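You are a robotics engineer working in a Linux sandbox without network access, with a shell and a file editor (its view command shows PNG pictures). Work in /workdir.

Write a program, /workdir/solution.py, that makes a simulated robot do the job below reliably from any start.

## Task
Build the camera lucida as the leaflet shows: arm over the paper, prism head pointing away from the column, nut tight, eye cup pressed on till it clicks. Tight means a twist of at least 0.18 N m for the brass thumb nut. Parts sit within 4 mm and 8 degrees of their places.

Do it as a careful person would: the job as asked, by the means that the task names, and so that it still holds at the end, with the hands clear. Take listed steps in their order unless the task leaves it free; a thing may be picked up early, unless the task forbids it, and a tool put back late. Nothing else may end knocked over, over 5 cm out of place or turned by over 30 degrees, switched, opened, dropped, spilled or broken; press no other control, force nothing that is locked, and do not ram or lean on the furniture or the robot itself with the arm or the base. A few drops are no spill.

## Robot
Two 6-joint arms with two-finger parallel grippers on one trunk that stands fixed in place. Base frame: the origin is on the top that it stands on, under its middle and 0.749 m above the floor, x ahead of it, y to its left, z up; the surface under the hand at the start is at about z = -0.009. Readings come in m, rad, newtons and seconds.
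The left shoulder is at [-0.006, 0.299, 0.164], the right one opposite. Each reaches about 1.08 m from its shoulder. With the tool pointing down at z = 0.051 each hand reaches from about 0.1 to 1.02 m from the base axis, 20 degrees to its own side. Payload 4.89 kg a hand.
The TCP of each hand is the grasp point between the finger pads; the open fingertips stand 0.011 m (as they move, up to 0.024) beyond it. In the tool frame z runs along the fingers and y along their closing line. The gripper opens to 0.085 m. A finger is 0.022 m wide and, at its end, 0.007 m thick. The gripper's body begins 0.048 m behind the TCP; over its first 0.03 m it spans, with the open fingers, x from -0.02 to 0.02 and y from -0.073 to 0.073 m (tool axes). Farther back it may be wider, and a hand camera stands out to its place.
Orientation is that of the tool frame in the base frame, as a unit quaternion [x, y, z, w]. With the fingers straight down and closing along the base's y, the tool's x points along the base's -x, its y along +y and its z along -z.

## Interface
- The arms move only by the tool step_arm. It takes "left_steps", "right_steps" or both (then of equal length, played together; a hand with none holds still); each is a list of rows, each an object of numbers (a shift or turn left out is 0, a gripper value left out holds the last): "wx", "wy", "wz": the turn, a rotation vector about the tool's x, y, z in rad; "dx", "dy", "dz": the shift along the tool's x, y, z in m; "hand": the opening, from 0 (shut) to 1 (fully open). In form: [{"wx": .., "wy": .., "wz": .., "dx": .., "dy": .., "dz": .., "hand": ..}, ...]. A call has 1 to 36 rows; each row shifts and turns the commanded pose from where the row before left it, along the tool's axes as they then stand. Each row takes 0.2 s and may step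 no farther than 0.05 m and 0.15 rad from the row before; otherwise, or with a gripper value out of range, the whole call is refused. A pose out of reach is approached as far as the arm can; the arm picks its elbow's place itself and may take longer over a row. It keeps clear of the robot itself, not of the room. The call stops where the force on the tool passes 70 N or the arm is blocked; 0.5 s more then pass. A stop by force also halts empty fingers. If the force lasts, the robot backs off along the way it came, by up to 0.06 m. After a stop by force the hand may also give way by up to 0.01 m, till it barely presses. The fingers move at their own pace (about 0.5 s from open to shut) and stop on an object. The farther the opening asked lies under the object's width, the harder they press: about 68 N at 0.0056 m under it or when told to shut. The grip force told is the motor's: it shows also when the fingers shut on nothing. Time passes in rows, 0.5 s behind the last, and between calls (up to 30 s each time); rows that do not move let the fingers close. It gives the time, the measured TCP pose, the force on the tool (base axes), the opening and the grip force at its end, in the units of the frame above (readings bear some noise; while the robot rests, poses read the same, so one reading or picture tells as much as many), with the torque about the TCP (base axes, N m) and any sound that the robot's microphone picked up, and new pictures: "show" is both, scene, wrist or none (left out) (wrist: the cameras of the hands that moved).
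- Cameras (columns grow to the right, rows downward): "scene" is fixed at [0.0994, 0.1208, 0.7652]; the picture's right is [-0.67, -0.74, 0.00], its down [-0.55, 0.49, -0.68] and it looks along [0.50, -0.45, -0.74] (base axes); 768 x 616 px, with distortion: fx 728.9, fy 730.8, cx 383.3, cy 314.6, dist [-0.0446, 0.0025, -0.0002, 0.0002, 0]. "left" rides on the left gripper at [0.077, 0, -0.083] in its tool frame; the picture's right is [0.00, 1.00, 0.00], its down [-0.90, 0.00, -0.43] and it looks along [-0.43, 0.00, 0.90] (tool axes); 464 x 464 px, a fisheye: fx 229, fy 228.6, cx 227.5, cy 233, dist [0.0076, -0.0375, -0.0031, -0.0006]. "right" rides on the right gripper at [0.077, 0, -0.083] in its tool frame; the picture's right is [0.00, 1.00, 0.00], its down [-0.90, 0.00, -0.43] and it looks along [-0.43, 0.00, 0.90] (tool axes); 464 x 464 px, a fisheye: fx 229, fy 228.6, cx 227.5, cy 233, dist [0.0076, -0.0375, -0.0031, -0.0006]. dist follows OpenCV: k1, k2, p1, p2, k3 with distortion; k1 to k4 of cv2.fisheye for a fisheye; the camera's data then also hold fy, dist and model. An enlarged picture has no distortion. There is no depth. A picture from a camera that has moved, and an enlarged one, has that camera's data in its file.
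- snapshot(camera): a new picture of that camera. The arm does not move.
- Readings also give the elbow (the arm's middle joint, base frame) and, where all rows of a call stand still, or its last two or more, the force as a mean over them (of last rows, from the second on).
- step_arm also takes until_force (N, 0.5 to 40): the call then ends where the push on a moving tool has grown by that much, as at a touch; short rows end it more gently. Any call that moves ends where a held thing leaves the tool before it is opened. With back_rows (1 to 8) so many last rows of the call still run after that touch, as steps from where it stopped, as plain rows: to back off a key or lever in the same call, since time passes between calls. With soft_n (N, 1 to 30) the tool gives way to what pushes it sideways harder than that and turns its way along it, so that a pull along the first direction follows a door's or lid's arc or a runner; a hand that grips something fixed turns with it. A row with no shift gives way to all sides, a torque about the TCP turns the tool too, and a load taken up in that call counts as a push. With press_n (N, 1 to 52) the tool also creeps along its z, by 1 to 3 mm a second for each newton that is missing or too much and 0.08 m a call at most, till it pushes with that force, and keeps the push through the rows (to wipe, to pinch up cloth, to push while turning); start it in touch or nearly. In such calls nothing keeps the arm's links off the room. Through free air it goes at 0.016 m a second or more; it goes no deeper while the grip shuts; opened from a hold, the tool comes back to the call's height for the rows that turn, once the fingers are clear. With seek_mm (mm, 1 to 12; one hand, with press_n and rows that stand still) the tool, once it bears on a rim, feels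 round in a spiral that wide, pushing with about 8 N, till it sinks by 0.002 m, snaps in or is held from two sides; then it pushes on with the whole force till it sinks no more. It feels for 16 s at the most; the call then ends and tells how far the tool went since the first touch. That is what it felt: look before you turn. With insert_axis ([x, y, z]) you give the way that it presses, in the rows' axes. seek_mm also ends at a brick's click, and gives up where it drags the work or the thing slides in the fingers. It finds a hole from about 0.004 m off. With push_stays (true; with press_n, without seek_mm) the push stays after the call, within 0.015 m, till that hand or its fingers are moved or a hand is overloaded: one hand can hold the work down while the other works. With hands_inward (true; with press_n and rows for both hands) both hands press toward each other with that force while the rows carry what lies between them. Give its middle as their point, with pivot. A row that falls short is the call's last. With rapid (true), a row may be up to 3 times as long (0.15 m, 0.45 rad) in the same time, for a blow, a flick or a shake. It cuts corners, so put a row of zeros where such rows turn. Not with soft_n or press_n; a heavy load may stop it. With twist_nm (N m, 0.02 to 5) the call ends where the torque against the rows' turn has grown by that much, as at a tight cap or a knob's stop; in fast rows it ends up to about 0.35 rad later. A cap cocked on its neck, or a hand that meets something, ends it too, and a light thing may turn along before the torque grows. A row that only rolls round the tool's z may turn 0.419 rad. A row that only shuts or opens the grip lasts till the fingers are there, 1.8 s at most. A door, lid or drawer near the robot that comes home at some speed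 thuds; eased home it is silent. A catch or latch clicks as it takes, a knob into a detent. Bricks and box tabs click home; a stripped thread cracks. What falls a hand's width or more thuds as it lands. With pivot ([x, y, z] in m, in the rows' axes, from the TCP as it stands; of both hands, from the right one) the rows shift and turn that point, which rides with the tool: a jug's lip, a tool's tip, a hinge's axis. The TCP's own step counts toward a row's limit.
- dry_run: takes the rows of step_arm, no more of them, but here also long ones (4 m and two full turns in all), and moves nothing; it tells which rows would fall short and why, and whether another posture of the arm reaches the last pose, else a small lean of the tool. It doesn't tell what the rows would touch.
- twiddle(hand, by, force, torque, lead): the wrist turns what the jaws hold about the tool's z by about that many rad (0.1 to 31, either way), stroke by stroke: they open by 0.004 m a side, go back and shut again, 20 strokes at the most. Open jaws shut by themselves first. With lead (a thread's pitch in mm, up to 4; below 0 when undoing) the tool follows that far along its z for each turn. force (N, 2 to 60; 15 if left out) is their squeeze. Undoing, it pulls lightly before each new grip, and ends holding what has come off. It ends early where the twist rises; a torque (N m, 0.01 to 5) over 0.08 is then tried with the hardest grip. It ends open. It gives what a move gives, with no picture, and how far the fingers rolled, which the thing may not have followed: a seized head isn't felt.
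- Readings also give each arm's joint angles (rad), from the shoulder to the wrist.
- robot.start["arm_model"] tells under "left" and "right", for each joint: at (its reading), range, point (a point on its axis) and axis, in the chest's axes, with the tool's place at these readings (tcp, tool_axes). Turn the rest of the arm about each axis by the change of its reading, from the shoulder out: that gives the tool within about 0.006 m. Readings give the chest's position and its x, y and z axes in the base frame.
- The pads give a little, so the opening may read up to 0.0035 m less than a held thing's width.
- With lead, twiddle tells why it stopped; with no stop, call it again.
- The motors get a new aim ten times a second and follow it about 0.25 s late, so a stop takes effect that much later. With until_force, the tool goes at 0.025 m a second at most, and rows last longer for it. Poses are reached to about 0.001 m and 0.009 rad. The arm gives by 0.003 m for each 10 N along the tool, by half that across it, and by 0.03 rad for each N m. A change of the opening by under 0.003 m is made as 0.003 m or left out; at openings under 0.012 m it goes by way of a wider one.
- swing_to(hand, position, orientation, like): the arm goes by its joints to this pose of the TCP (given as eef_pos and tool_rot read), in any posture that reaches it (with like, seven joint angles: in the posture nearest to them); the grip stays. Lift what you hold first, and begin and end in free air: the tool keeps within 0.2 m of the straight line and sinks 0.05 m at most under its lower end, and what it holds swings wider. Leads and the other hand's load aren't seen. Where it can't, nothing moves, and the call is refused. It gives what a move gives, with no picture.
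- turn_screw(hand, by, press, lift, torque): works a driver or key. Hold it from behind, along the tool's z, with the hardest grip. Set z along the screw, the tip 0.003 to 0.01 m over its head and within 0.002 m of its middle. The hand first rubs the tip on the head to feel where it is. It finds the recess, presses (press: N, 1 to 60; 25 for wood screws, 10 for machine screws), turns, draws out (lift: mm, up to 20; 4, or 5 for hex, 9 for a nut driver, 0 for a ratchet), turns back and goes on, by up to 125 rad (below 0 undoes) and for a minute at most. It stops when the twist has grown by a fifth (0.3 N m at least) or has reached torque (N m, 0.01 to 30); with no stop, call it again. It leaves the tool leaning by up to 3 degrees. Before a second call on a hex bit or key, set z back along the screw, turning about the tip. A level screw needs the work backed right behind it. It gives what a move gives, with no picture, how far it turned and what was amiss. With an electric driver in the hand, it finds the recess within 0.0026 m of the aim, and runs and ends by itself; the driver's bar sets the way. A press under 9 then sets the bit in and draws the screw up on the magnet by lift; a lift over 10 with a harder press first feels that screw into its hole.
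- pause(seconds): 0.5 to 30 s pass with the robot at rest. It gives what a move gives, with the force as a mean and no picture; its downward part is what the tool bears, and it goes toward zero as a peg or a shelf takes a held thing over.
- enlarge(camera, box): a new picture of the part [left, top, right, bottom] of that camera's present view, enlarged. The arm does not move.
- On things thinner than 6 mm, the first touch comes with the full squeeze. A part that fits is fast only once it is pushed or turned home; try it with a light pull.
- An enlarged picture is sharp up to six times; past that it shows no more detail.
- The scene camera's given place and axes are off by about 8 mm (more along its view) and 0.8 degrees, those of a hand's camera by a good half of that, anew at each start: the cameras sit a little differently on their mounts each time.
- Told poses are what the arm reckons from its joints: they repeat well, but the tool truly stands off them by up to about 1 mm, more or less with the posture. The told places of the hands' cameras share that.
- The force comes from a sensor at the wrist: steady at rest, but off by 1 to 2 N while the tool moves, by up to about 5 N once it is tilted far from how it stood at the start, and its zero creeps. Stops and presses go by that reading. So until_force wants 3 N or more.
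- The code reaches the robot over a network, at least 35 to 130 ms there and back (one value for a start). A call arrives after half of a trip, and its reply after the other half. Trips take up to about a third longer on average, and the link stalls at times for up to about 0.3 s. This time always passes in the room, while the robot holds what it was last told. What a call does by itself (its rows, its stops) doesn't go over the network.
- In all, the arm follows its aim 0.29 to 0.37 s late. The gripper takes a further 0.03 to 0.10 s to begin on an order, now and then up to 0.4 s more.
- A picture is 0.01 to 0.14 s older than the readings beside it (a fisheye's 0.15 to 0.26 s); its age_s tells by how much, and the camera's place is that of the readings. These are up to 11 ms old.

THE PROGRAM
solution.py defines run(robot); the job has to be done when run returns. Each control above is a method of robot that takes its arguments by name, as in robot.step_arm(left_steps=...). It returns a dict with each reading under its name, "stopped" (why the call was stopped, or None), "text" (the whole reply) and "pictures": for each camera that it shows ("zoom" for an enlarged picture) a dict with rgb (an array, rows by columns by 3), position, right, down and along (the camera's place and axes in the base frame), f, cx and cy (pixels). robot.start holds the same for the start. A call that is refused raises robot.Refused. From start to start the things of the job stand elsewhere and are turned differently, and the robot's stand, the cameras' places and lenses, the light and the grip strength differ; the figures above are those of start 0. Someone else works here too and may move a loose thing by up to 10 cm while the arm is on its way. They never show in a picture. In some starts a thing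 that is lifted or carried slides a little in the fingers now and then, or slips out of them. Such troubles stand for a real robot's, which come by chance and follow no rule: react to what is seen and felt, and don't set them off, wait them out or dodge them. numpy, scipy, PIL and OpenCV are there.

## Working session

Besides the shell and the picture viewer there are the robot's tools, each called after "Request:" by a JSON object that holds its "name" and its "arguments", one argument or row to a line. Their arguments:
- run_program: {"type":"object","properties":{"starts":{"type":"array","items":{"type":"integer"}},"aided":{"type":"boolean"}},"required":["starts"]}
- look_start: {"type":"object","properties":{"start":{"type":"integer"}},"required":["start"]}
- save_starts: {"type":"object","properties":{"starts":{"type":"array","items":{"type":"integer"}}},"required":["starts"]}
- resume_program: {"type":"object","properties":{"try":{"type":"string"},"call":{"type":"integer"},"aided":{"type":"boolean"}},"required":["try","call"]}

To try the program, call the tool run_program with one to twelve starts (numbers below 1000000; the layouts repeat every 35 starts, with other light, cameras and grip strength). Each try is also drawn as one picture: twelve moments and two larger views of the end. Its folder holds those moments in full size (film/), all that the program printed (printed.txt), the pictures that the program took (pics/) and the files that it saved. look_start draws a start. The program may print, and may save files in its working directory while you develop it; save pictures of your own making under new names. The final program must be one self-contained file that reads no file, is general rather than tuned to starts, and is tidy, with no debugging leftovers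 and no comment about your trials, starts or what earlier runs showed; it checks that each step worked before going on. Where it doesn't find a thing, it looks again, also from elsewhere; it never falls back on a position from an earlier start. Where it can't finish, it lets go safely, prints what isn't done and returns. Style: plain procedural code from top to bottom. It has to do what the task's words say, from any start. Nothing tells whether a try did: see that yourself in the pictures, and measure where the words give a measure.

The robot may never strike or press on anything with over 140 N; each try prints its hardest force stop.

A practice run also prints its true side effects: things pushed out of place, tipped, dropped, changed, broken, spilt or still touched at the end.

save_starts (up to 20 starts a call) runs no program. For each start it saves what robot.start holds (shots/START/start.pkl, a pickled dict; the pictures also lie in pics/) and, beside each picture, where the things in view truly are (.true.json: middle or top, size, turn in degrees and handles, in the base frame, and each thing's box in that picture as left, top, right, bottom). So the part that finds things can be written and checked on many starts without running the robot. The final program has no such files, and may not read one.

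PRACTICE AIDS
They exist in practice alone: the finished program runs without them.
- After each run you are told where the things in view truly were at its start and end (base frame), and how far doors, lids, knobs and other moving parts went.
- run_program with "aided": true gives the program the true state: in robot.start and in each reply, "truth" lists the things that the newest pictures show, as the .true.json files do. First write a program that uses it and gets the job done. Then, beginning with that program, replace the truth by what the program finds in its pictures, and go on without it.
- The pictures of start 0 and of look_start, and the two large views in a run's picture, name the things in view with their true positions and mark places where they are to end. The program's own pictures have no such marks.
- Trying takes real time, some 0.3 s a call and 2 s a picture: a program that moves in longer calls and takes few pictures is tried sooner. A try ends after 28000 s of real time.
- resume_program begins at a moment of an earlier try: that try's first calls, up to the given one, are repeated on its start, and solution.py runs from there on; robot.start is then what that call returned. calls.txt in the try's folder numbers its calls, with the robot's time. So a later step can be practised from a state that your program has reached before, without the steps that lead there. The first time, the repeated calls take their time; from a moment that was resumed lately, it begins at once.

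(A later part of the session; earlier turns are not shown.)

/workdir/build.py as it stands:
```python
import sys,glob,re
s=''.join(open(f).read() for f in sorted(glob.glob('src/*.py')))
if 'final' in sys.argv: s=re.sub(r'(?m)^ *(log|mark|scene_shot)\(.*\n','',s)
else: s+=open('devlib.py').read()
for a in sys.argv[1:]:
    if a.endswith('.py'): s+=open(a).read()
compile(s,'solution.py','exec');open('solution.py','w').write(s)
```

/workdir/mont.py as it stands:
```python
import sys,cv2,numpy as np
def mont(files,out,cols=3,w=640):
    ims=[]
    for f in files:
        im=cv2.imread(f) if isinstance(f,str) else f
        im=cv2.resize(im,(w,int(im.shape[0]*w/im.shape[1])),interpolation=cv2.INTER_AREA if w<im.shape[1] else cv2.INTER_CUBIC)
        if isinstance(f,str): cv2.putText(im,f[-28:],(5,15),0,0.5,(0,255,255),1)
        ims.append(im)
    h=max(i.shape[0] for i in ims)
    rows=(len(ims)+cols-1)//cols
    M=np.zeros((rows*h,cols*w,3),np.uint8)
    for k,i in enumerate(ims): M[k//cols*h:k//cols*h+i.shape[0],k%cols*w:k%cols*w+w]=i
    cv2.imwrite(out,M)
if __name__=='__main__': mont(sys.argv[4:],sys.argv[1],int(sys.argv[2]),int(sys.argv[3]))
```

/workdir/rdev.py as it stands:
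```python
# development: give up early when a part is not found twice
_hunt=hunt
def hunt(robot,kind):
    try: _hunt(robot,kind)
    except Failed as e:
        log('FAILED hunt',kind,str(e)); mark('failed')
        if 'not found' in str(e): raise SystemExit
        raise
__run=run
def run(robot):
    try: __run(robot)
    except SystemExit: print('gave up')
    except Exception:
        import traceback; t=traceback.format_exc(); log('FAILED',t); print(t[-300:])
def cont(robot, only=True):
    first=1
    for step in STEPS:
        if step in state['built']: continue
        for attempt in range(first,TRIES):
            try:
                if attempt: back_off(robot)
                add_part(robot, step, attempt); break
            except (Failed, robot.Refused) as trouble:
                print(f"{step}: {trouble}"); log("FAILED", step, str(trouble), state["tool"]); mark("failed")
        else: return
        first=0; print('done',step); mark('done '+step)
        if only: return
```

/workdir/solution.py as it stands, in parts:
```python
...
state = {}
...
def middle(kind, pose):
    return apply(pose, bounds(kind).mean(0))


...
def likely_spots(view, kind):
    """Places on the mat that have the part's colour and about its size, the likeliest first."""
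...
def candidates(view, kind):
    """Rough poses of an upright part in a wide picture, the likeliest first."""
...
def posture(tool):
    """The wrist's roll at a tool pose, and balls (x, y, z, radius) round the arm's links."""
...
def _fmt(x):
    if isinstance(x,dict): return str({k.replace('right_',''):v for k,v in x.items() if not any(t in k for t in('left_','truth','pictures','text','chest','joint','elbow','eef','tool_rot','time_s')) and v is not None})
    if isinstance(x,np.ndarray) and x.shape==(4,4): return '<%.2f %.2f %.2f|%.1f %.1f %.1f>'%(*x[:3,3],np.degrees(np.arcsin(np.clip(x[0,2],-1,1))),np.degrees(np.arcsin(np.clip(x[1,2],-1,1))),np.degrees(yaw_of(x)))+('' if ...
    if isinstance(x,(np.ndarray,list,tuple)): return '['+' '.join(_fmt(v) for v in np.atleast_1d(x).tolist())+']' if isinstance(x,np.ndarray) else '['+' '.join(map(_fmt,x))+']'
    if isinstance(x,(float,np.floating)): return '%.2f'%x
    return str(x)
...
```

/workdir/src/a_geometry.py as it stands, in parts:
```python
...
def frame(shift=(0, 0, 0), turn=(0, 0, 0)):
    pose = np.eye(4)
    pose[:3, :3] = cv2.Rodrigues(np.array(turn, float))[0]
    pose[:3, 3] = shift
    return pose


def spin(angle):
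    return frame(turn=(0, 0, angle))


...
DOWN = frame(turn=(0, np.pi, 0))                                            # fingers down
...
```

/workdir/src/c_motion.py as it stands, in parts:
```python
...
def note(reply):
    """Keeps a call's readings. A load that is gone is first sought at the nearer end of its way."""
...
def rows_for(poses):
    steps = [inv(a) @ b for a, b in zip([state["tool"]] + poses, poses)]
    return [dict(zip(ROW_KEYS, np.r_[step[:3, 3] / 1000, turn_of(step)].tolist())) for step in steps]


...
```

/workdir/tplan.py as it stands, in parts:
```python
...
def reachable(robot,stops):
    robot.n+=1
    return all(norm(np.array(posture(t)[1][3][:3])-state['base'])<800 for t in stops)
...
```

```bash
cd /workdir && W=190; export W; echo 15; ./lg 025_start15 "plan|DROP|FAIL|hunt|down|seek" 26; echo 16; ./lg 025_start16 "plan|DROP|FAIL|hunt|down|seek|short|  !" 50
```

```text
15
c66 t110 plan column depth 31.55 up [0.00 0.00 1.00] grip [0 0 103] width 22.27 10 tool <639.96 -514.75 112.82|0.0 0.1 -163.4>v roll -0.68 
c77 t135 DROP column <612.70 -488.80 209.20|-21.2 -1.8 -169.0>v 
c78 t137 FAILED column it slipped out of the fingers <612.70 -488.80 209.20|-21.2 -1.8 -169.0>v 
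c108 t199 hunt column [779.31 -481.55 -6.17] 0.78 <795.36 -437.24 -0.61|-13.9 -75.8 87.1>  #27
c133 t288 plan column depth 31.55 up [0.00 0.00 1.00] grip [0 0 64] width 13.08 10 tool <780.17 -498.75 21.07|3.0 11.8 76.1>v roll 1.44 
c148 t319 down 2.46 <-0.59 -0.49 2.46|-0.1 -0.1 0.0> [0.50 -1.80 2.00] 
c182 t390 plan arm depth 28.30 up [-0.01 0.00 1.00] grip [34 0 7.50] width 24.12 10 tool <736.62 -276.35 19.37|0.1 0.2 121.8>v roll 1.03 
c192 t411 DROP arm <736.80 -276.80 109.80|-9.7 -23.9 124.9>v 
c193 t413 FAILED arm it slipped out of the fingers <736.90 -276.40 110.70|-9.7 -23.8 124.9>v 
c221 t479 hunt arm [703.31 -300.05 -6.17] 0.92 <760.10 -306.32 -6.56|0.1 0.3 173.2>  #44
c249 t567 plan arm depth 28.30 up [-0.00 0.00 1.00] grip [34 0 7.50] width 24.12 10 tool <728.82 -302.56 19.12|-0.1 0.1 173.0>v roll 0.10 
c265 t602 down 0.23 <-0.66 -0.18 0.23|0.1 0.1 0.1> [-0.50 0.50 1.20] 
c301 t669 plan nut depth 14.38 up [-0.02 -0.01 1.00] grip [0 0 10] width 24.12 10 tool <439.64 -227.69 20.56|-1.1 0.2 177.1>v roll 0.20 
c311 t691 DROP nut <441.00 -230.60 222.30|16.1 -14.4 179.0>v 
c312 t693 FAILED nut it slipped out of the fingers <441.00 -230.60 222.30|16.1 -14.4 179.0>v 
c340 t758 hunt nut [845.71 -354.96 -6.17] 0.91 <846.43 -345.22 5.14|-4.8 -85.2 -4.8>v  #63
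c371 t827 plan nut depth 14.38 up [-0.01 -0.00 1.00] grip [0 0 10] width 24.12 10 tool <844.03 -371.33 23.15|3.5 44.7 84.9>v roll 1.24 
c374 t839 FAILED nut the arm was stopped (stopped in row 3 (right hand): the force on the tool passed its limit at 80 N (the readings are from after the stop); the commanded pose is now the 
c389 t870 plan nut depth 14.38 up [-0.01 -0.00 1.00] grip [0 0 10] width 24.12 10 tool <843.97 -371.44 22.50|3.6 44.6 84.8>v roll 1.24 
c393 t879 FAILED nut the fingers met something on their way to it <842.90 -388.60 71.10|3.9 43.6 85.3>v 
c408 t909 plan nut depth 14.38 up [-0.01 -0.00 1.00] grip [0 0 10] width 24.12 10 tool <844.17 -371.39 22.74|3.4 44.6 85.0>v roll 1.24 
c412 t918 FAILED nut the fingers met something on their way to it <843.60 -388.30 71.40|3.8 44.1 85.1>v 
c427 t949 plan nut depth 14.38 up [-0.01 -0.00 1.00] grip [0 0 10] width 24.12 10 tool <843.83 -371.31 22.82|3.6 44.6 84.7>v roll 1.24 
c431 t958 FAILED nut the fingers met something on their way to it <843.30 -388.20 71.10|3.8 43.8 85.2>v 
c446 t989 plan nut depth 14.38 up [-0.01 -0.00 1.00] grip [0 0 10] width 24.12 10 tool <843.87 -371.09 21.74|3.4 44.5 84.9>v roll 1.24 
c451 t1000 FAILED nut the fingers met something on their way to it <844.00 -388.70 70.50|3.7 43.1 85.2>v 
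16
c58 t102 plan column depth 31.67 up [0.00 0.00 1.00] grip [0 0 103] width 22.36 10 tool <629.93 -545.00 110.29|-0.1 0.1 154.1>v roll 0.00 
c65 t121   ! {'stopped': 'stopped in row 4 (right hand): the held thing left the tool; the commanded pose is now the measured one'} 
c65 t121 FAILED column it slipped out of the fingers <630.10 -545.00 158.80|-0.4 0.2 153.8>v 
c79 t147 plan column depth 31.67 up [0.00 0.00 1.00] grip [0 0 103] width 22.36 10 tool <631.05 -544.48 109.90|-0.1 -0.0 155.2>v roll -0.01 
c86 t166   ! {'stopped': 'stopped in row 5 (right hand): the held thing left the tool; the commanded pose is now the measured one'} 
c86 t166 FAILED column it slipped out of the fingers <630.60 -544.80 157.40|-0.0 0.0 155.4>v 
c100 t192 plan column depth 31.67 up [0.00 0.00 1.00] grip [0 0 103] width 22.36 10 tool <630.40 -544.72 110.49|-0.1 0.0 154.3>v roll 0.00 
c110 t214 DROP column <613.00 -546.30 207.60|3.0 2.5 156.0>v 
c111 t215 FAILED column it slipped out of the fingers <613.00 -546.40 207.60|3.0 2.5 156.0>v 
c139 t279 hunt column [630.37 -557.13 -9.73] 0.25 <691.98 -509.77 1.44|-13.4 -76.6 -13.4>v  #28
c149 t335 hunt column [689.90 -461.75 -9.73] 0.80 <616.54 -463.31 -3.52|87.3 -0.3 -169.9>  #29
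c174 t404 dry right hand would fall short: row 8, 9, 10, 11 (row 8: the arm would meet the robot's body; short by 0.006 m an 
c175 t404 plan column depth 31.67 up [0.00 0.00 1.00] grip [0 0 64] width 13.13 10 tool <685.74 -463.88 18.51|-27.9 0.1 179.6>v roll -0.21 
c185 t424 dry right hand would fall short: row 7, 8 (row 7: the arm would meet the robot's body; short by 0.016 m and 0.122  
c193 t440 down 30.54 <-0.11 -0.40 30.54|4.5 -0.3 0.2> [-1.50 4.10 2.30] 
c194 t442 seek {} 23.78 <-0.39 -0.28 23.78|4.6 -0.2 0.2> {'contact_force': [-1.5, 4.7, 2.5], 'mean force': [-1.12, 4.66, 2.78], 'wrist_torque': [0.02, -0.3, 0.44], 'gripper_width': 0.0132, '
c195 t445 seek {} 21.88 <-0.41 -0.19 21.88|4.6 -0.2 0.2> {'contact_force': [-1.5, 3.7, 6.5], 'mean force': [-1.17, 4.04, 5.46], 'wrist_torque': [0.09, -0.27, 0.36], 'gripper_width': 0.0132, 
c196 t448 seek {} 21.74 <-0.34 -0.37 21.74|4.5 -0.2 0.3> {'contact_force': [-1.7, 3.6, 6.8], 'mean force': [-1.73, 3.53, 7.05], 'wrist_torque': [0.11, -0.27, 0.43], 'gripper_width': 0.0132, 
c197 t457   ! {'stopped': 'stopped in row 10 (right hand): it sank and bears again, or is held from two sides; the commanded pose is now the measured one', 'the right tool went since the fir
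c197 t457 seek {'seek_mm': 3} -0.49 <0.82 -1.18 -0.49|2.6 0.1 -1.5> {'stopped': 'stopped in row 10 (right hand): it sank and bears again, or is held from two sides; the commanded pose is now
c231 t528 plan arm depth 28.41 up [-0.00 0.00 1.00] grip [34 0 7.50] width 24.22 10 tool <480.31 -393.17 15.87|-0.2 0.3 -163.1>v roll -0.56 
c242 t554 DROP arm <479.80 -400.50 219.90|-5.2 -22.1 -173.9>v 
c243 t555   ! {'heard': 'thud'} 
c243 t555 FAILED arm it slipped out of the fingers <479.80 -400.60 219.80|-5.2 -22.1 -173.9>v 
c277 t619 hunt arm [499.51 -405.22 -9.73] 0.79 <442.84 -409.91 -9.88|0.2 -0.1 7.2>  #48
c305 t707 plan arm depth 28.41 up [0.00 -0.00 1.00] grip [34 0 7.50] width 24.22 10 tool <474.24 -406.18 15.56|-0.1 0.2 -172.7>v roll -0.43 
c322 t752 down -1.12 <-0.30 0.59 -1.12|-0.1 0.2 -0.1> [-0.70 0.30 1.20] 
c360 t828 plan nut depth 14.44 up [-0.01 -0.00 1.00] grip [0 0 10] width 24.22 10 tool <354.93 -282.18 16.71|0.4 -0.5 -170.9>v roll -0.14 
c370 t852 DROP nut <397.50 -367.10 219.30|-0.8 14.1 -177.6>v 
c371 t854   ! {'heard': 'thud'} 
c371 t854 FAILED nut it slipped out of the fingers <397.50 -367.10 219.10|-0.8 14.1 -177.6>v 
c398 t917 hunt nut [394.83 -352.92 -9.73] 0.88 <396.23 -360.47 2.12|-7.9 82.1 -172.1>v  #67
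c429 t985 plan nut depth 14.44 up [-0.01 0.00 1.00] grip [0 0 10] width 24.22 10 tool <384.66 -332.42 20.80|21.1 -41.4 -103.2>v roll -1.18 
c436 t1011 FAILED nut it is not in the fingers as it should be <384.20 -332.14 21.32|21.5 -41.4 -103.0>v 
c438 t1014   ! {'stopped': 'stopped in row 4 (right hand): the held thing left the tool; the commanded pose is now the measured one'} 
c438 t1014 FAILED nut it slipped out of the fingers <384.50 -332.10 78.90|21.6 -41.3 -102.8>v 
c466 t1076 hunt nut [423.12 -383.72 -9.73] 0.91 <426.28 -383.05 -10.05|-0.4 -0.2 90.1>  #76
c497 t1140 plan nut depth 14.44 up [-0.01 0.00 1.00] grip [0 0 10] width 24.22 10 tool <426.48 -382.97 16.14|-0.6 -0.2 135.0>v roll 0.52 
c512 t1174 down 4.69 <-0.15 0.37 4.69|-0.2 -0.3 0.2> [0.10 0.50 1.00] 
c578 t1416 dry right hand would fall short: row 2, 3, 4, 5, 6, 7, 8 (row 2: the arm would meet the robot's body; short by 0.0 
c583 t1429   ! {'right hand out of reach, approached as far as the arm can': "row 25 (row 25: the arm would meet the robot's body; short by 0.001 m and 0.052 rad)"} 
c584 t1430   ! {'right hand out of reach, approached as far as the arm can': "row 1 (row 1: the arm would meet the robot's body; short by 0.001 m and 0.07 rad)"} 
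c584 t1430 FAILED head the arm did not arrive <266.40 -465.10 107.50|0.1 -0.1 20.5>v 
c586 t1432   ! {'right hand out of reach, approached as far as the arm can': "row 1 (row 1: the arm would meet the robot's body; short by 0.007 m and 0.0 rad)"} 
c587 t1432   ! {'right hand out of reach, approached as far as the arm can': "row 1 (row 1: the arm would meet the robot's body; short by 0.007 m and 0.0 rad)"} 
c587 t1432 FAILED head the arm did not arrive <266.40 -465.00 107.50|0.1 -0.1 20.5>v 
c589 t1434   ! {'right hand out of reach, approached as far as the arm can': "row 1 (row 1: the arm would meet the robot's body; short by 0.007 m and 0.0 rad)"} 
c590 t1435   ! {'right hand out of reach, approached as far as the arm can': "row 1 (row 1: the arm would meet the robot's body; short by 0.007 m and 0.0 rad)"} 
c590 t1435 FAILED head the arm did not arrive <266.40 -465.10 107.50|0.1 -0.1 20.5>v 
c592 t1437   ! {'right hand out of reach, approached as far as the arm can': "row 1 (row 1: the arm would meet the robot's body; short by 0.007 m and 0.0 rad)"} 
```

```bash
cd /workdir && W=250; export W; grep -E "^c(57[7-9]|58[0-4]) " runs/025_start16/log.txt | cut -c1-220; python3 - <<'EOF'
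import pickle,numpy as np
exec(open('solution.py').read())
state.update(pickle.load(open('runs/025_start16/state_584.pkl','rb')))
print(state['base'],_fmt(state['poses']['head']),_fmt(state['tool']),np.round(posture(state['tool'])[1]),posture(state['tool'])[0])
s=pickle.load(open('shots/16/start.pkl','rb'));print(s['arm_model']['right'])
EOF
W=170; echo 18; ./lg 025_start18 "plan|DROP|FAIL|hunt|down|seek|board check" 36; echo 20; ./lg 025_start20 "plan|DROP|FAIL|hunt|down|seek" 60;  ./lg 025_start19 "plan arm|hold arm|short" 60
```

```text
c578 t1416 dry right hand would fall short: row 2, 3, 4, 5, 6, 7, 8 (row 2: the arm would meet the robot's body; short by 0.0 
c583 t1429   ! {'right hand out of reach, approached as far as the arm can': "row 25 (row 25: the arm would meet the robot's body; short by 0.001 m and 0.052 rad)"} 
c584 t1430   ! {'right hand out of reach, approached as far as the arm can': "row 1 (row 1: the arm would meet the robot's body; short by 0.001 m and 0.07 rad)"} 
c584 t1430 FAILED head the arm did not arrive <266.40 -465.10 107.50|0.1 -0.1 20.5>v 
c584 t1430 MARK failed 
[  59.9 -420.1  163.9] <263.66 -466.71 -9.75|0.0 0.0 112.7> <266.40 -465.10 107.50|0.1 -0.1 20.5>v [[ 266. -465.  349.   60.]
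 [ 204. -386.  349.   60.]
 [ 153. -426.  349.   60.]
 [ 102. -467.  349.   60.]
 [ 102. -467.  349.   48.]
 [  72. -430.  361.   48.]
 [  43. -392.  374.   48.]
 [  13. -355.  386.   48.]
 [ -16. -318.  398.   48.]
 [ -45. -281.  410.   48.]
 [ -75. -244.  423.   48.]
 [-104. -206.  435.   48.]
 [-134. -169.  447.   48.]
 [ 174. -330.  164.   68.]] 1.8811354898732913
{'at': [-1.54514, -0.2611, 0.0, 1.9792, 1.71461, 1.5694, -1.5427], 'range': [[-2.96706, 2.96706], [-1.65806, 1.95477], [0.0, 0.0], [0.03491, 2.86234], [-1.15192, 4.76475], [-2.96706, 2.96706], [-3.05433, 3.05433]], 'point': [[0.06, -0.42, 0.0], [0.198, -0.4165, 0.0], [0.198, -0.4165, 0.0], [0.0642, -0.3101, 0.4106], [0.0741, -0.6977, 0.3531], [0.2011, -0.6945, 0.3531], [0.2038, -0.7941, 0.2528]], 'axis': [[0.0, 0.0, 1.0], [0.9997, 0.0256, 0.0], [0.0, 0.0, 0.0], [0.9997, 0.0256, 0.0], [-0.9997, -0.0256, 0.0], [-0.0256, 0.9997, 0.0034], [0.0013, 0.0035, -1.0]], 'slides': [False, False, False, False, False, False, False], 'tcp': [0.2039, -0.7936, 0.1108], 'tool_axes': [[-1.0, 0.0025, -0.0013], [0.0025, 1.0, 0.0035], [0.0013, 0.0035, -1.0]]}
18
c64 t113 plan column depth 32.30 up [0.00 0.00 1.00] grip [0 0 103] width 22.80 10 tool <758.60 -241.78 117.47|-0.1 -0.7 174.8>v roll 0.16 
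c74 t137 DROP column <704.50 -265.20 215.00|14.0 22.8 -178.7>v 
c75 t139 FAILED column it slipped out of the fingers <704.60 -265.10 215.30|14.3 22.6 -178.5>v 
c102 t203 hunt column [695.39 -316.61 -4.80] 0.79 <663.85 -275.94 1.39|39.4 -50.5 127.0>  #24
c127 t292 plan column depth 32.30 up [-0.00 0.00 1.00] grip [0 0 64] width 13.40 10 tool <708.83 -330.08 23.61|-16.9 20.9 129.6>v roll 0.64 
c139 t318 board check 0.87 [1.56 0.45] 307  #32
c139 t318 FAILED column the board has moved <626.56 -284.61 142.73|15.0 -55.8 108.5>v 
c160 t366 board check 0.97 [0.53 1.65] 265  #37
c160 t366 FAILED column the board has moved <614.74 -303.13 148.63|51.3 13.7 -160.8>v 
c181 t412 board check 0.94 [0.01 1.74] 267  #42
c181 t412 FAILED column the board has moved <613.58 -303.81 151.43|49.0 13.2 -161.4>v 
c201 t454 board check 0.77 [1.24 0.46] 311  #47
c204 t460 down 31.90 <-0.69 0.37 31.90|-0.1 -0.2 0.4> [1.20 0.00 0.50] 
c205 t463 seek {} 31.61 <-0.81 0.66 31.61|-0.5 -0.3 0.4> {'contact_force': [0.3, 0.5, 8.0], 'mean force': [0.32, 0.56, 6.4], 'wrist_torque': [-0.24, 0.15, -0.23], 'grippe
c206 t469 seek {'seek_mm': 3} -0.49 <-6.13 1.77 -0.49|2.6 -0.9 1.0> {'stopped': 'stopped in row 10 (right hand): it sank and bears again, or is held from two sides; the c
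c240 t542 plan arm depth 28.98 up [-0.00 -0.00 1.00] grip [34 0 7.50] width 24.70 10 tool <721.94 -154.75 20.83|0.1 -0.1 -142.1>v roll -0.47 
c251 t570 DROP arm <698.70 -181.70 229.20|-17.6 18.2 -175.5>v 
c252 t572 FAILED arm it slipped out of the fingers <699.30 -182.00 229.20|-17.6 18.1 -175.5>v 
c285 t639 hunt arm [675.01 -146.59 -4.80] 0.79 <685.92 -200.16 -5.59|-0.3 -0.1 98.0>  #58
c312 t727 plan arm depth 28.98 up [-0.00 0.00 1.00] grip [34 0 7.50] width 24.70 10 tool <681.32 -168.21 20.66|-0.1 -0.1 -82.0>v roll -1.53 
c323 t757 FAILED arm it slipped out of the fingers <680.30 -169.30 203.20|-0.1 -0.2 -82.5>v 
c356 t822 hunt arm [673.07 -149.65 -4.80] 0.79 <682.23 -198.78 -5.84|-0.2 -0.1 95.4>  #69
c383 t910 plan arm depth 28.98 up [-0.00 -0.00 1.00] grip [34 0 7.50] width 24.70 10 tool <679.41 -166.66 20.79|0.2 0.0 -84.6>v roll -1.48 
c397 t952 board check 0.90 [0.25 -0.79] 199  #78
c400 t961 down 0.48 <-0.64 0.19 0.48|0.0 -0.2 0.2> [-0.80 0.10 0.90] 
c436 t1036 plan nut depth 14.73 up [-0.01 -0.00 1.00] grip [0 0 10] width 24.70 10 tool <321.91 -326.91 22.09|-0.1 0.1 -174.0>v roll -0.27 
c446 t1060 DROP nut <341.90 -325.60 230.30|18.9 20.2 -176.9>v 
c447 t1062 FAILED nut it slipped out of the fingers <341.90 -325.60 230.30|18.9 20.2 -176.9>v 
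c475 t1128 hunt nut [407.13 -273.05 -4.80] 0.68 <413.17 -300.41 -9.87|-0.8 -0.5 -6.4>  #88
c506 t1218 plan nut depth 14.73 up [-0.02 -0.01 1.00] grip [0 0 10] width 24.70 4 tool <413.22 -300.83 17.12|0.3 0.5 -163.8>v roll -0.33 
c511 t1239 FAILED nut the fingers met something on their way to it <413.50 -301.40 45.60|0.1 0.8 -163.6>v 
c525 t1265 plan nut depth 14.73 up [-0.02 -0.01 1.00] grip [0 0 10] width 24.70 4 tool <413.19 -300.59 17.08|-0.1 -0.2 -163.8>v roll -0.32 
c529 t1281 FAILED nut the fingers met something on their way to it <413.60 -300.60 46.20|-0.0 -0.5 -163.9>v 
c543 t1306 plan nut depth 14.73 up [-0.02 -0.01 1.00] grip [0 0 10] width 24.70 4 tool <413.10 -300.78 17.29|-0.3 -0.1 -163.8>v roll -0.32 
c547 t1322 FAILED nut the fingers met something on their way to it <412.80 -301.20 45.30|-0.3 -0.4 -163.8>v 
c561 t1348 plan nut depth 14.73 up [-0.02 -0.01 1.00] grip [0 0 10] width 24.70 4 tool <413.13 -300.68 16.95|-0.0 -0.2 -163.8>v roll -0.32 
20
c80 t130 plan column depth 31.63 up [0.00 0.00 1.00] grip [0 0 103] width 22.33 10 tool <785.41 -320.54 114.80|0.2 0.1 -164.9>v roll -0.31 
c87 t150 FAILED column it slipped out of the fingers <785.60 -320.50 161.70|0.4 0.2 -165.2>v 
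c101 t176 plan column depth 31.63 up [0.00 0.00 1.00] grip [0 0 103] width 22.33 10 tool <785.37 -320.57 114.15|-0.1 0.2 -163.3>v roll -0.34 
c111 t198 DROP column <782.60 -320.10 210.40|4.4 6.4 -163.2>v 
c112 t200 FAILED column it slipped out of the fingers <783.20 -320.10 211.10|4.4 6.4 -163.2>v 
c139 t263 hunt column [701.83 -402.47 -4.48] 0.85 <690.61 -336.89 2.15|11.6 -78.2 107.1>  #35
c168 t335 plan column depth 31.63 up [0.00 -0.00 1.00] grip [0 0 64] width 13.12 10 tool <703.10 -399.29 22.85|-2.3 12.3 -78.3>v roll -2.04 
c184 t372 down 30.96 <0.81 -0.52 30.96|0.0 0.4 -0.1> [-1.70 -0.90 0.30] 
c185 t375 seek {} 26.26 <0.55 -0.37 26.26|0.0 0.4 -0.1> {'contact_force': [0.3, 0.6, 2.0], 'mean force': [0.33, -0.33, 1.87], 'wrist_torque': [0.2, -0.64, 0.32], 'gripper
c186 t378 seek {} 21.83 <0.65 -0.39 21.83|-0.1 0.4 -0.1> {'contact_force': [0.0, 0.3, 1.7], 'mean force': [0.15, -0.12, 2.23], 'wrist_torque': [0.2, -0.58, 0.28], 'grippe
c187 t380 seek {} 16.55 <0.57 -0.26 16.55|-0.0 0.6 0.0> {'contact_force': [0.7, -2.3, 2.0], 'mean force': [0.29, -0.91, 2.09], 'wrist_torque': [0.12, -0.62, 0.3], 'grippe
c188 t383 seek {} 11.56 <0.55 -0.34 11.56|0.0 0.4 -0.1> {'contact_force': [0.0, 0.3, 2.2], 'mean force': [0.21, -0.25, 2.29], 'wrist_torque': [0.25, -0.64, 0.28], 'grippe
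c188 t383 FAILED column it did not go all the way down <417.60 -308.60 90.70|-57.2 -28.2 -151.4>v 
c212 t434 down 30.74 <0.72 -0.57 30.73|-0.6 -0.2 0.2> [-0.50 -0.70 -0.20] 
c213 t437 seek {} 25.21 <0.75 -0.57 25.21|-0.4 -0.1 -0.4> {'contact_force': [0.5, -0.1, 2.0], 'mean force': [0.65, -0.05, 1.7], 'wrist_torque': [0.27, -0.66, 0.18], 'grip
c214 t440 seek {} 19.61 <0.57 -0.46 19.61|-0.4 -0.1 -0.4> {'contact_force': [0.0, 0.8, 2.0], 'mean force': [0.25, 0.34, 1.94], 'wrist_torque': [0.23, -0.65, 0.3], 'grippe
c215 t442 seek {} 13.96 <0.67 -0.56 13.95|-0.3 -0.0 -0.3> {'contact_force': [0.0, 0.5, 1.4], 'mean force': [-0.2, 0.62, 1.55], 'wrist_torque': [0.22, -0.55, 0.25], 'gripp
c216 t445 seek {} 7.46 <0.66 -0.56 7.45|-0.3 -0.0 -0.3> {'contact_force': [0.6, 0.4, 2.0], 'mean force': [0.48, 0.68, 1.52], 'wrist_torque': [0.24, -0.6, 0.23], 'gripper_
c216 t445 FAILED column it did not go all the way down <421.40 -307.00 89.40|-58.2 -28.1 -149.6>v 
c240 t497 down 31.87 <-1.07 0.21 31.87|-0.2 -0.2 0.0> [-3.10 -0.20 1.80] 
c241 t500 seek {} 31.86 <-0.92 0.15 31.85|0.0 -0.1 0.1> {'contact_force': [-2.9, -0.3, 5.4], 'mean force': [-2.57, 0.05, 6.03], 'wrist_torque': [0.03, -0.21, 0.2], 'gripp
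c242 t509 seek {'seek_mm': 3} 0.19 <1.25 -0.58 0.19|-0.5 -0.1 -0.5> {'stopped': 'stopped in row 10 (right hand): it sank and bears again, or is held from two sides; the c
c275 t577 plan arm depth 28.38 up [0.00 -0.00 1.00] grip [34 0 7.50] width 24.19 10 tool <687.94 -199.41 20.95|0.2 -0.1 124.4>v roll 1.11 
c278 t585 FAILED arm it has been moved <687.54 -199.62 66.26|0.1 -0.0 124.3>v 
c306 t653 hunt arm [763.62 -194.64 -4.48] 0.89 <741.00 -165.61 -5.10|-0.1 0.1 -48.8>  #62
c333 t742 plan arm depth 28.38 up [0.00 0.00 1.00] grip [34 0 7.50] width 24.19 10 tool <761.54 -189.37 20.70|0.3 0.1 131.3>v roll 0.99 
c343 t763 DROP arm <760.30 -188.90 132.80|-24.2 1.4 128.4>v 
c344 t765 FAILED arm it slipped out of the fingers <760.40 -188.90 132.60|-24.1 1.4 128.3>v 
c372 t834 hunt arm [760.32 -188.97 -4.48] 0.89 <729.21 -170.32 -5.18|-0.0 0.1 -28.6>  #71
c399 t923 plan arm depth 28.38 up [0.00 -0.00 1.00] grip [34 0 7.50] width 24.19 10 tool <756.86 -185.54 20.98|0.1 -0.1 151.3>v roll 0.64 
c414 t958 down 1.13 <-0.03 0.11 1.13|0.2 -0.0 0.2> [0.10 0.50 1.30] 
c453 t1035 hunt nut [402.26 -317.41 -4.48] 0.62 <399.19 -334.73 23.84|-60.4 -29.5 -60.3>  #85
c473 t1122 hunt nut [402.19 -317.46 134.08] 0.60 <452.37 -316.25 148.14|-28.4 56.5 169.1>v  #87
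c495 t1212 hunt nut [276.22 -208.07 -4.48] 0.40 <255.20 -214.13 13.09|74.3 11.1 -19.2>v  #89
c505 t1267 hunt nut [418.22 -472.07 -4.48] 0.42 <433.56 -495.79 34.50|2.3 68.5 -57.1>v  #90
c517 t1331 hunt nut [361.72 -264.36 -4.48] 0.63 <361.09 -267.70 17.89|-28.5 61.1 28.6>v  #91
c538 t1420 hunt nut [772.88 -347.32 -4.48] 0.46 <786.64 -328.30 21.42|-16.3 68.3 155.4>v  #93
c548 t1477 hunt nut [760.88 -303.32 -4.48] 0.53 <785.61 -327.73 21.24|-17.5 67.3 16.9>v  #94
c560 t1539 hunt nut [791.23 -36.86 -4.48] 0.41 <765.51 8.26 8.02|-10.5 65.6 -79.1>  #95
c572 t1600 hunt nut [272.72 -231.65 -4.48] 0.46 <258.37 -234.14 16.59|73.3 12.1 -75.4>v  #96
c584 t1660 hunt nut [533.32 -172.73 -4.48] 0.50 <517.64 -166.15 6.90|23.0 -46.8 -59.9>  #97
c586 t1698 FAILED hunt nut it was not found 
c160 t246 dry right hand would fall short: row 7 (row 7: joint 3 at its end (1 is at the shoulder); short by 0.004 m and 0.0 
c162 t246 plan arm depth 0 up [0.00 -0.01 1.00] grip [34 0 7.50] width 25.60 10 tool <713.10 -365.17 21.48|0.0 -0.4 168.9>v roll 0.07 
c168 t264 hold arm 0.88 0.91 opening 25.50 71.90 change <0.15 0.61 0.39|-0.2 0.0 -0.1>  #32
c170 t266 hold arm 0.85 0.86 opening 25.50 72.20 change <-0.06 -0.06 0.15|-0.0 0.0 -0.1>  #33
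```

```bash
cd /workdir && grep -E "spot nut|examine nut" runs/025_start20/log.txt | head -8 | cut -c1-150; grep -E "examine nut|still there nut" runs/025_start18/log.txt | head -6 | cut -c1-150; grep -B3 -A1 "^c160" runs/025_start19/log.txt | cut -c1-200; python3 - <<'EOF'
import pickle,glob,numpy as np,cv2
exec(open('solution.py').read())
f=sorted(glob.glob('runs/025_start20/state_*.pkl'),key=lambda f:int(f.split('_')[-1][:-4]))[-1]
state.update(pickle.load(open(f,'rb')))
cv2.imwrite('/tmp/b.jpg',np.hstack([v['rgb'][...,::-1] for v in state['before']]))
for v in state['before']: print(np.round(likely_spots(v,'nut'))[:,:2].tolist())
EOF
python3 mont.py /tmp/m.jpg 1 1400 /tmp/b.jpg runs/025_start18/o089.jpg
```

```text
c39 t69 spot nut 0.30 <667.30 -174.27 -4.49|-0.0 0.0 -9.0>  #14
c49 t80 spot nut 0.35 <714.73 -236.25 -4.50|-0.0 -0.0 -9.0>  #20
c50 t80 spot nut 0.00 <817.22 -334.78 -4.48|0.0 0.0 -6.0>  #21
c53 t85 spot nut 0.36 <668.22 -171.57 -4.49|0.0 0.0 6.0>  #22
c54 t85 spot nut 0.31 <712.75 -234.52 -4.49|0.0 0.0 0.0>  #23
c61 t97 spot nut 0.40 <717.32 -236.42 -4.50|-0.0 -0.0 12.0>  #24
c62 t97 spot nut 0.46 <485.74 -492.78 -4.49|0.0 0.0 12.0>  #25
c63 t97 spot nut 0.28 <527.30 -479.00 -4.47|-0.0 0.0 -15.0>  #26
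c434 t1036 examine nut 0.91 <321.85 -326.87 -4.55|0.1 -0.1 6.0> change <-1.04 -2.53 0.22|0.1 -0.1 0.0>  #83
c439 t1047 still there nut 0.93 [-0.00 0.15 -0.44]  #84
c459 t1089 examine nut 0.00 <326.65 -330.87 -4.55|0.1 -0.1 6.0> change <4.35 -4.48 0.02|-0.0 -0.0 -0.0>  #87
c485 t1185 examine nut 0.73 <413.38 -300.59 -9.52|-0.3 -0.5 -163.8> change <-0.16 0.22 0.34|-0.5 0.1 0.0>  #89
c510 t1236 still there nut 0.67 [0.07 0.00 -0.09]  #94
c523 t1265 examine nut 0.72 <413.16 -300.70 -9.57|0.1 0.2 -163.8> change <0.24 0.05 -0.04|-0.6 -0.6 0.0>  #95
c113 t207 MARK arm 
c128 t246 examine arm 0.92 <680.24 -358.93 -4.30|-0.0 0.4 -11.1> change <0.21 0.07 -0.47|0.0 0.4 -0.1>  #30
c128 t246 seated? arm <-116.93 -100.32 -132.83|0.1 -0.3 -169.8> 
c160 t246 dry right hand would fall short: row 7 (row 7: joint 3 at its end (1 is at the shoulder); short by 0.004 m and 0.0 
c162 t246 plan arm depth 0 up [0.00 -0.01 1.00] grip [34 0 7.50] width 25.60 10 tool <713.10 -365.17 21.48|0.0 -0.4 168.9>v roll 0.07 
[[275.0, -204.0], [417.0, -472.0], [307.0, -104.0], [485.0, -474.0], [355.0, -312.0], [525.0, -172.0], [587.0, -280.0], [279.0, -240.0]]
[[413.0, -473.0], [335.0, -547.0], [407.0, -635.0], [361.0, -265.0], [325.0, -509.0], [297.0, -361.0], [287.0, -323.0], [319.0, -469.0]]
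[[773.0, -348.0], [815.0, -338.0], [761.0, -302.0], [805.0, -292.0], [455.0, -472.0], [803.0, -86.0], [795.0, -48.0], [819.0, -166.0]]
```

View /tmp/m.jpg

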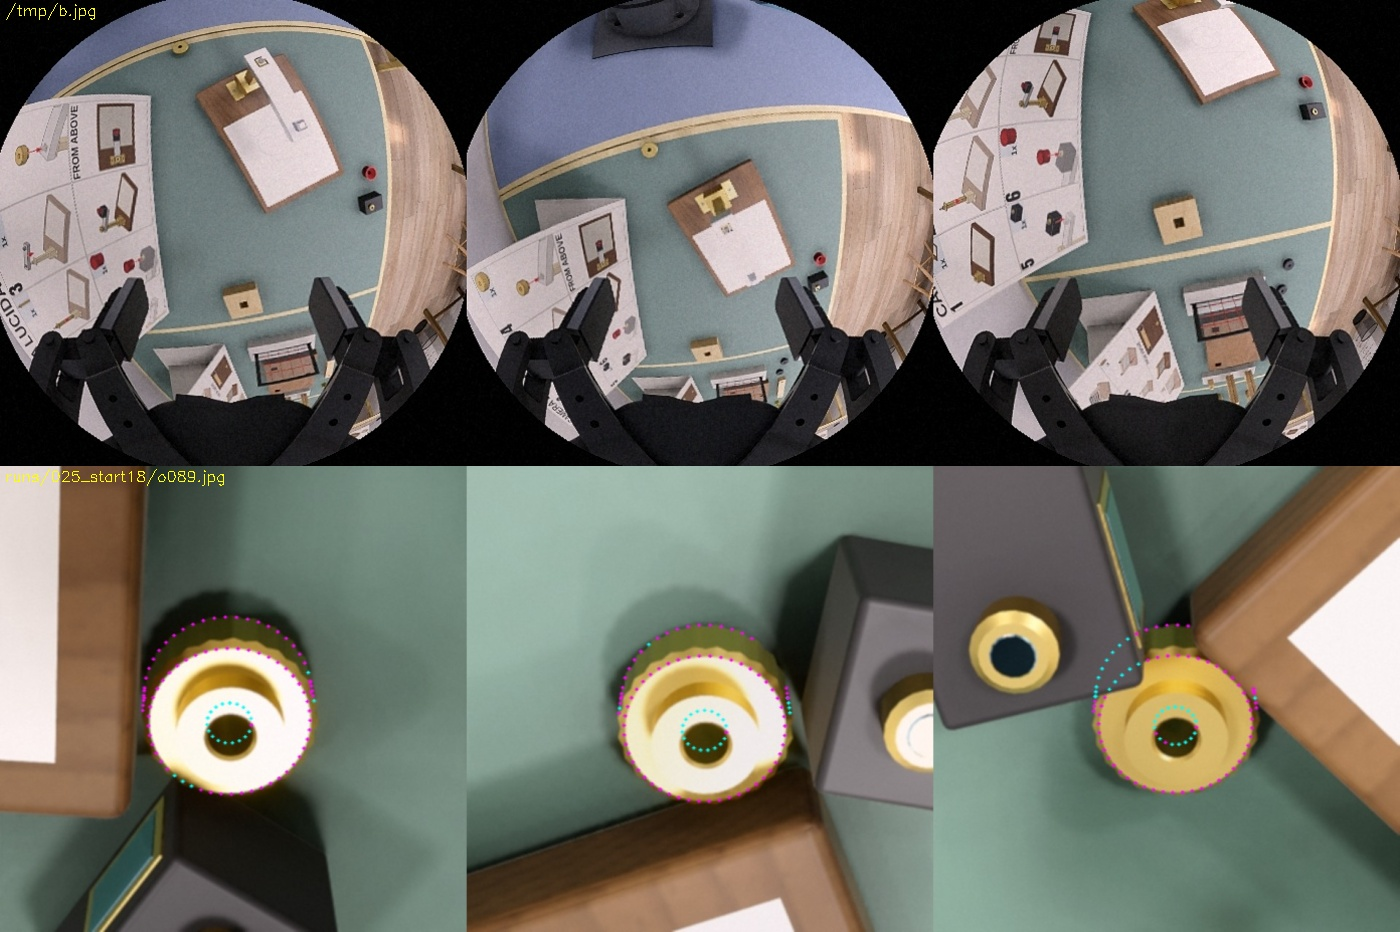

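```bash
cd /workdir && grep -E "^c4(2[0-9]|3[0-8]) " runs/025_start16/log.txt | cut -c1-170; grep -E "^c1(8[0-9]|9[0-2]) .* hold" runs/025_start16/log.txt | cut -c1-150; python3 mont.py /tmp/m.jpg 4 400 runs/025_start16/o07{3,4}.jpg runs/025_start16/o03{5,7}.jpg
cat > r1.py <<'EOF'
def _run(robot):
    state.clear(); state.update(_pickle.load(open('/workdir/runs/025_start16/state_584.pkl','rb')))
    note(robot.start); print(robot.start['right_joint angles'],robot.start['right_elbow'])
    for d in [(0,0,30),(0,0,-30),(30,0,0),(-30,0,0),(0,30,0),(0,-30,0),(30,0,30)]:
        print(d,robot.dry_run(right_steps=rows_for([frame(np.array(d)*k)@state['tool'] for k in (1,2,3)]))['text'][:130])
    t=state['tool']
    for z in (20,60,110,160,220):
        out=[]
        for r in range(200,330,10):
            g=frame((60+r,-420,z))@DOWN;g=g@spin(-posture(g)[0])
            h=frame((100,0,0))@t
            out.append(int(reachable(robot,[h,frame((150,0,0))@g,g])))
        print(z,out)
EOF
python3 build.py r1.py rdev.py
```

```text
c427 t985 examine arm 0.80 <495.22 -558.80 116.34|-2.2 0.4 167.8> change <-0.83 3.39 1.49|2.2 0.1 0.1>  #70
c427 t985 examine column 0.83 <495.87 -559.00 11.99|-0.5 0.1 167.5> change <-1.48 3.45 1.09|0.5 -0.0 -0.2>  #71
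c427 t985 examine board 0.97 <495.90 -558.93 -8.68|0.0 -0.0 167.8> change <-1.49 3.37 0.91|-0.1 0.0 0.1>  #72
c427 t985 seated? nut <140.22 -172.27 -126.54|20.1 -69.9 20.1> 
c429 t985 plan nut depth 14.44 up [-0.01 0.00 1.00] grip [0 0 10] width 24.22 10 tool <384.66 -332.42 20.80|21.1 -41.4 -103.2>v roll -1.18 
c433 t1004 still there nut 0.88 [-0.20 -0.93 -0.34]  #73
c436 t1011 hold nut 0.47 0.41 opening 20.40 17.70 change <0.12 -0.08 4.17|-0.6 0.1 0.3>  #74
c436 t1011 FAILED nut it is not in the fingers as it should be <384.20 -332.14 21.32|21.5 -41.4 -103.0>v 
c436 t1011 MARK failed 
c438 t1014   ! {'stopped': 'stopped in row 4 (right hand): the held thing left the tool; the commanded pose is now the measured one'} 
c438 t1014 slip {'stopped': 'stopped in row 4 (right hand): the held thing left the tool; the commanded pose is now the measured one', 'contact_force': [-2.1, 2.6, 3.3], 
c438 t1014 FAILED nut it slipped out of the fingers <384.50 -332.10 78.90|21.6 -41.3 -102.8>v 
c438 t1014 MARK failed 
c182 t422 hold column 0.88 0.88 opening 13.20 53.70 change <-0.90 0.19 -0.33|2.7 0.0 0.2>  #34
c184 t424 hold column 0.92 0.92 opening 13.20 54.50 change <-0.37 0.07 0.04|0.5 -0.0 -0.1>  #35
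c189 t435 hold column 0.84 0.88 opening 13.20 54.50 change <1.30 0.09 -0.52|-1.2 0.0 0.2>  #36
c192 t437 hold column 0.82 0.81 opening 13.20 54.50 change <2.80 -0.06 0.28|-4.5 0.0 -0.1>  #38
```

Request:
{"name": "resume_program", "arguments": {
  "try": "025_start16",
  "call": 584,
  "aided": true
}}

```text
start 16: the program ran to its end; ended at 1435 s after 72 calls; force stops 0; side effects: cl arm was dropped, not set down; cl nut was dropped, not set down; picture: runs/026_start16/film.png
truly, at the start (base frame, m): lucida board middle [0.416, -0.545, 0.017], turned 169.0 degrees; brass column middle [0.631, -0.545, 0.063], turned 155.0 degrees; prism arm middle [0.487, -0.392, 0.004], turned 17.0 degrees; prism head middle [0.265, -0.47, 0.007], turned 113.0 degrees; brass thumb nut middle [0.356, -0.282, -0.002], turned -137.0 degrees; eye cup middle [0.413, -0.322, -0.002], turned 150.0 degrees; leaflet middle [0.355, -0.778, 0.128], turned 165.0 degrees
truly, at the end (base frame, m): lucida board middle [0.416, -0.542, 0.017], turned 169.0 degrees; brass column middle [0.497, -0.558, 0.078], turned -103.0 degrees; prism arm middle [0.46, -0.55, 0.13], turned 167.0 degrees; prism head middle [0.265, -0.47, 0.007], turned 113.0 degrees; brass thumb nut middle [0.496, -0.558, 0.138], turned 109.0 degrees; eye cup middle [0.413, -0.322, -0.002], turned 150.0 degrees; leaflet middle [0.355, -0.778, 0.128], turned 165.0 degrees; column holder middle [0.631, -0.545, 0.003], turned 155.0 degrees
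[-0.902, -0.841, 0.0, 2.665, 1.824, 1.571, 1.881] [-0.131, -0.1673, 0.447]
(0, 0, 30) right hand would fall short: row 1, 2, 3 (row 1: the arm would meet the robot's body; short by 0.03 m and 0.0 rad; another posture
(0, 0, -30) right hand would fall short: row 2, 3 (row 2: the arm would meet the robot's body; short by 0.016 m and 0.0 rad; another posture o
(30, 0, 0) every row is in reach
(-30, 0, 0) right hand would fall short: row 1, 2, 3 (row 1: the arm would meet the robot's body; short by 0.03 m and 0.0 rad; no clear postur
(0, 30, 0) right hand would fall short: row 1, 2, 3 (row 1: the arm would meet the robot's body; short by 0.03 m and 0.0 rad; another posture
(0, -30, 0) every row is in reach
(30, 0, 30) every row is in reach
20 [0, 0, 0, 0, 0, 0, 1, 1, 1, 1, 1, 1, 1]
60 [0, 0, 0, 1, 1, 1, 1, 1, 1, 1, 1, 1, 1]
110 [0, 0, 1, 1, 1, 1, 1, 1, 1, 1, 1, 1, 1]
160 [0, 1, 1, 1, 1, 1, 1, 1, 1, 1, 1, 1, 1]
220 [0, 1, 1, 1, 1, 1, 1, 1, 1, 1, 1, 1, 1]
```

View /tmp/m.jpg

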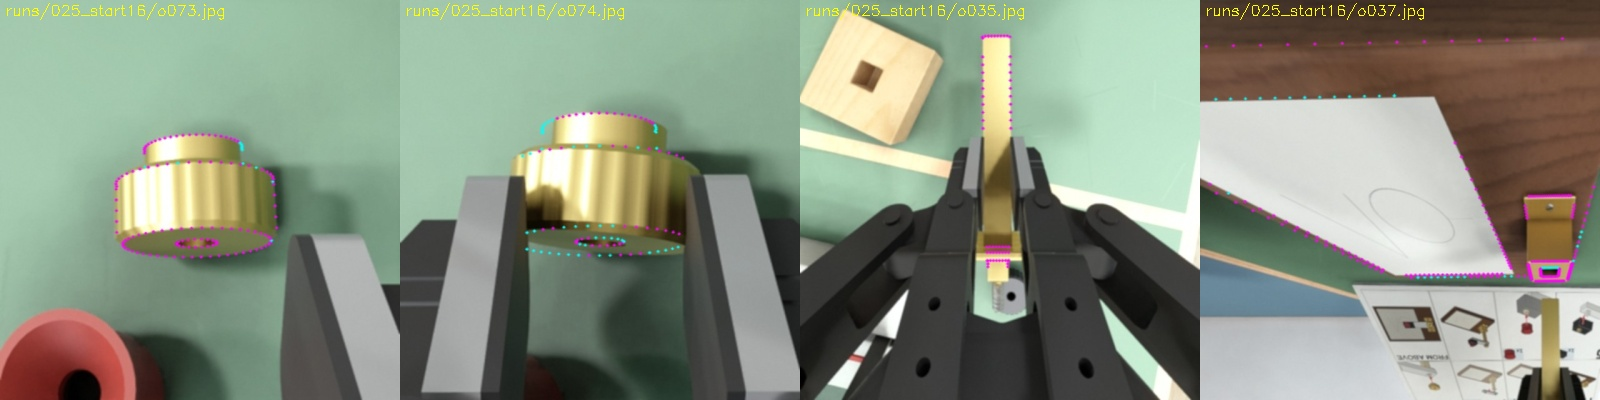

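```bash
cd /workdir && cat > tspots.py <<'EOF'
import sys,glob,pickle,json,time
exec(open('solution.py').read())
names={'lucida board':'board','column holder':'holder','prism arm':'arm','brass thumb nut':'nut','prism head':'head','eye cup':'cup'}
def truth(n):
    t={}
    for f in glob.glob('shots/%d/pics/*.true.json'%n):
        j=json.load(open(f))
        for o in (j if isinstance(j,list) else j.get('things',[])):
            if o['name'] in names: t[names[o['name']]]=1000*np.array(o.get('middle') or o.get('top'))
    return t
done=set()
for d in sorted(glob.glob('runs/0[2-9]*')+glob.glob('runs/019*'))[::-1]:
    n=int(d.split('start')[1])
    if n in done or n>39 or n%2!=int(sys.argv[1]): continue
    s=None
    for f in sorted(glob.glob(d+'/state_*.pkl'),key=lambda f:int(f.split('_')[-1][:-4])):
        s=pickle.load(open(f,'rb'))
        if s['before']: break
    if not s or not s['before'] or len(s['built'])>1: continue
    done.add(n);state.clear();state.update(s);T=truth(n);out=[]
    state['poses']={'board':s['poses']['board']}
    for kind in ('holder','arm','nut','head','cup'):
        if kind not in T: continue
        r=''
        for v in s['before']:
            sp=likely_spots(v,kind)
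            i=[k for k,p in enumerate(sp) if norm(p[:2]-T[kind][:2])<(50 if kind=='arm' else 20)]
            c=[k for k,p in enumerate(candidates(v,kind)) if norm(middle(kind,p)[:2]-T[kind][:2])<12]
            r+=' %s/%s'%(i[0] if i else '-',c[0] if c else '-')
        out.append(kind+r)
    print(n,' | '.join(out),flush=True)
EOF
python3 build.py rdev.py; time (python3 tspots.py 0 > /tmp/1.txt & python3 tspots.py 1 > /tmp/2.txt; wait); sort -n /tmp/1.txt /tmp/2.txt
```

```text
Traceback (most recent call last):
  File "/workdir/tspots.py", line 20, in <module>
    done.add(n);state.clear();state.update(s);T=truth(n);out=[]
                                                ~~~~~^^^
  File "/workdir/tspots.py", line 9, in truth
    if o['name'] in names: t[names[o['name']]]=1000*np.array(o.get('middle') or o.get('top'))
                                               ~~~~^~~~~~~~~~~~~~~~~~~~~~~~~~~~~~~~~~~~~~~~~~
TypeError: unsupported operand type(s) for *: 'int' and 'NoneType'
Traceback (most recent call last):
  File "/workdir/tspots.py", line 20, in <module>
    done.add(n);state.clear();state.update(s);T=truth(n);out=[]
                                                ~~~~~^^^
  File "/workdir/tspots.py", line 9, in truth
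    if o['name'] in names: t[names[o['name']]]=1000*np.array(o.get('middle') or o.get('top'))
                                               ~~~~^~~~~~~~~~~~~~~~~~~~~~~~~~~~~~~~~~~~~~~~~~
TypeError: unsupported operand type(s) for *: 'int' and 'NoneType'

real	0m0.514s
user	0m0.855s
sys	0m0.082s
```

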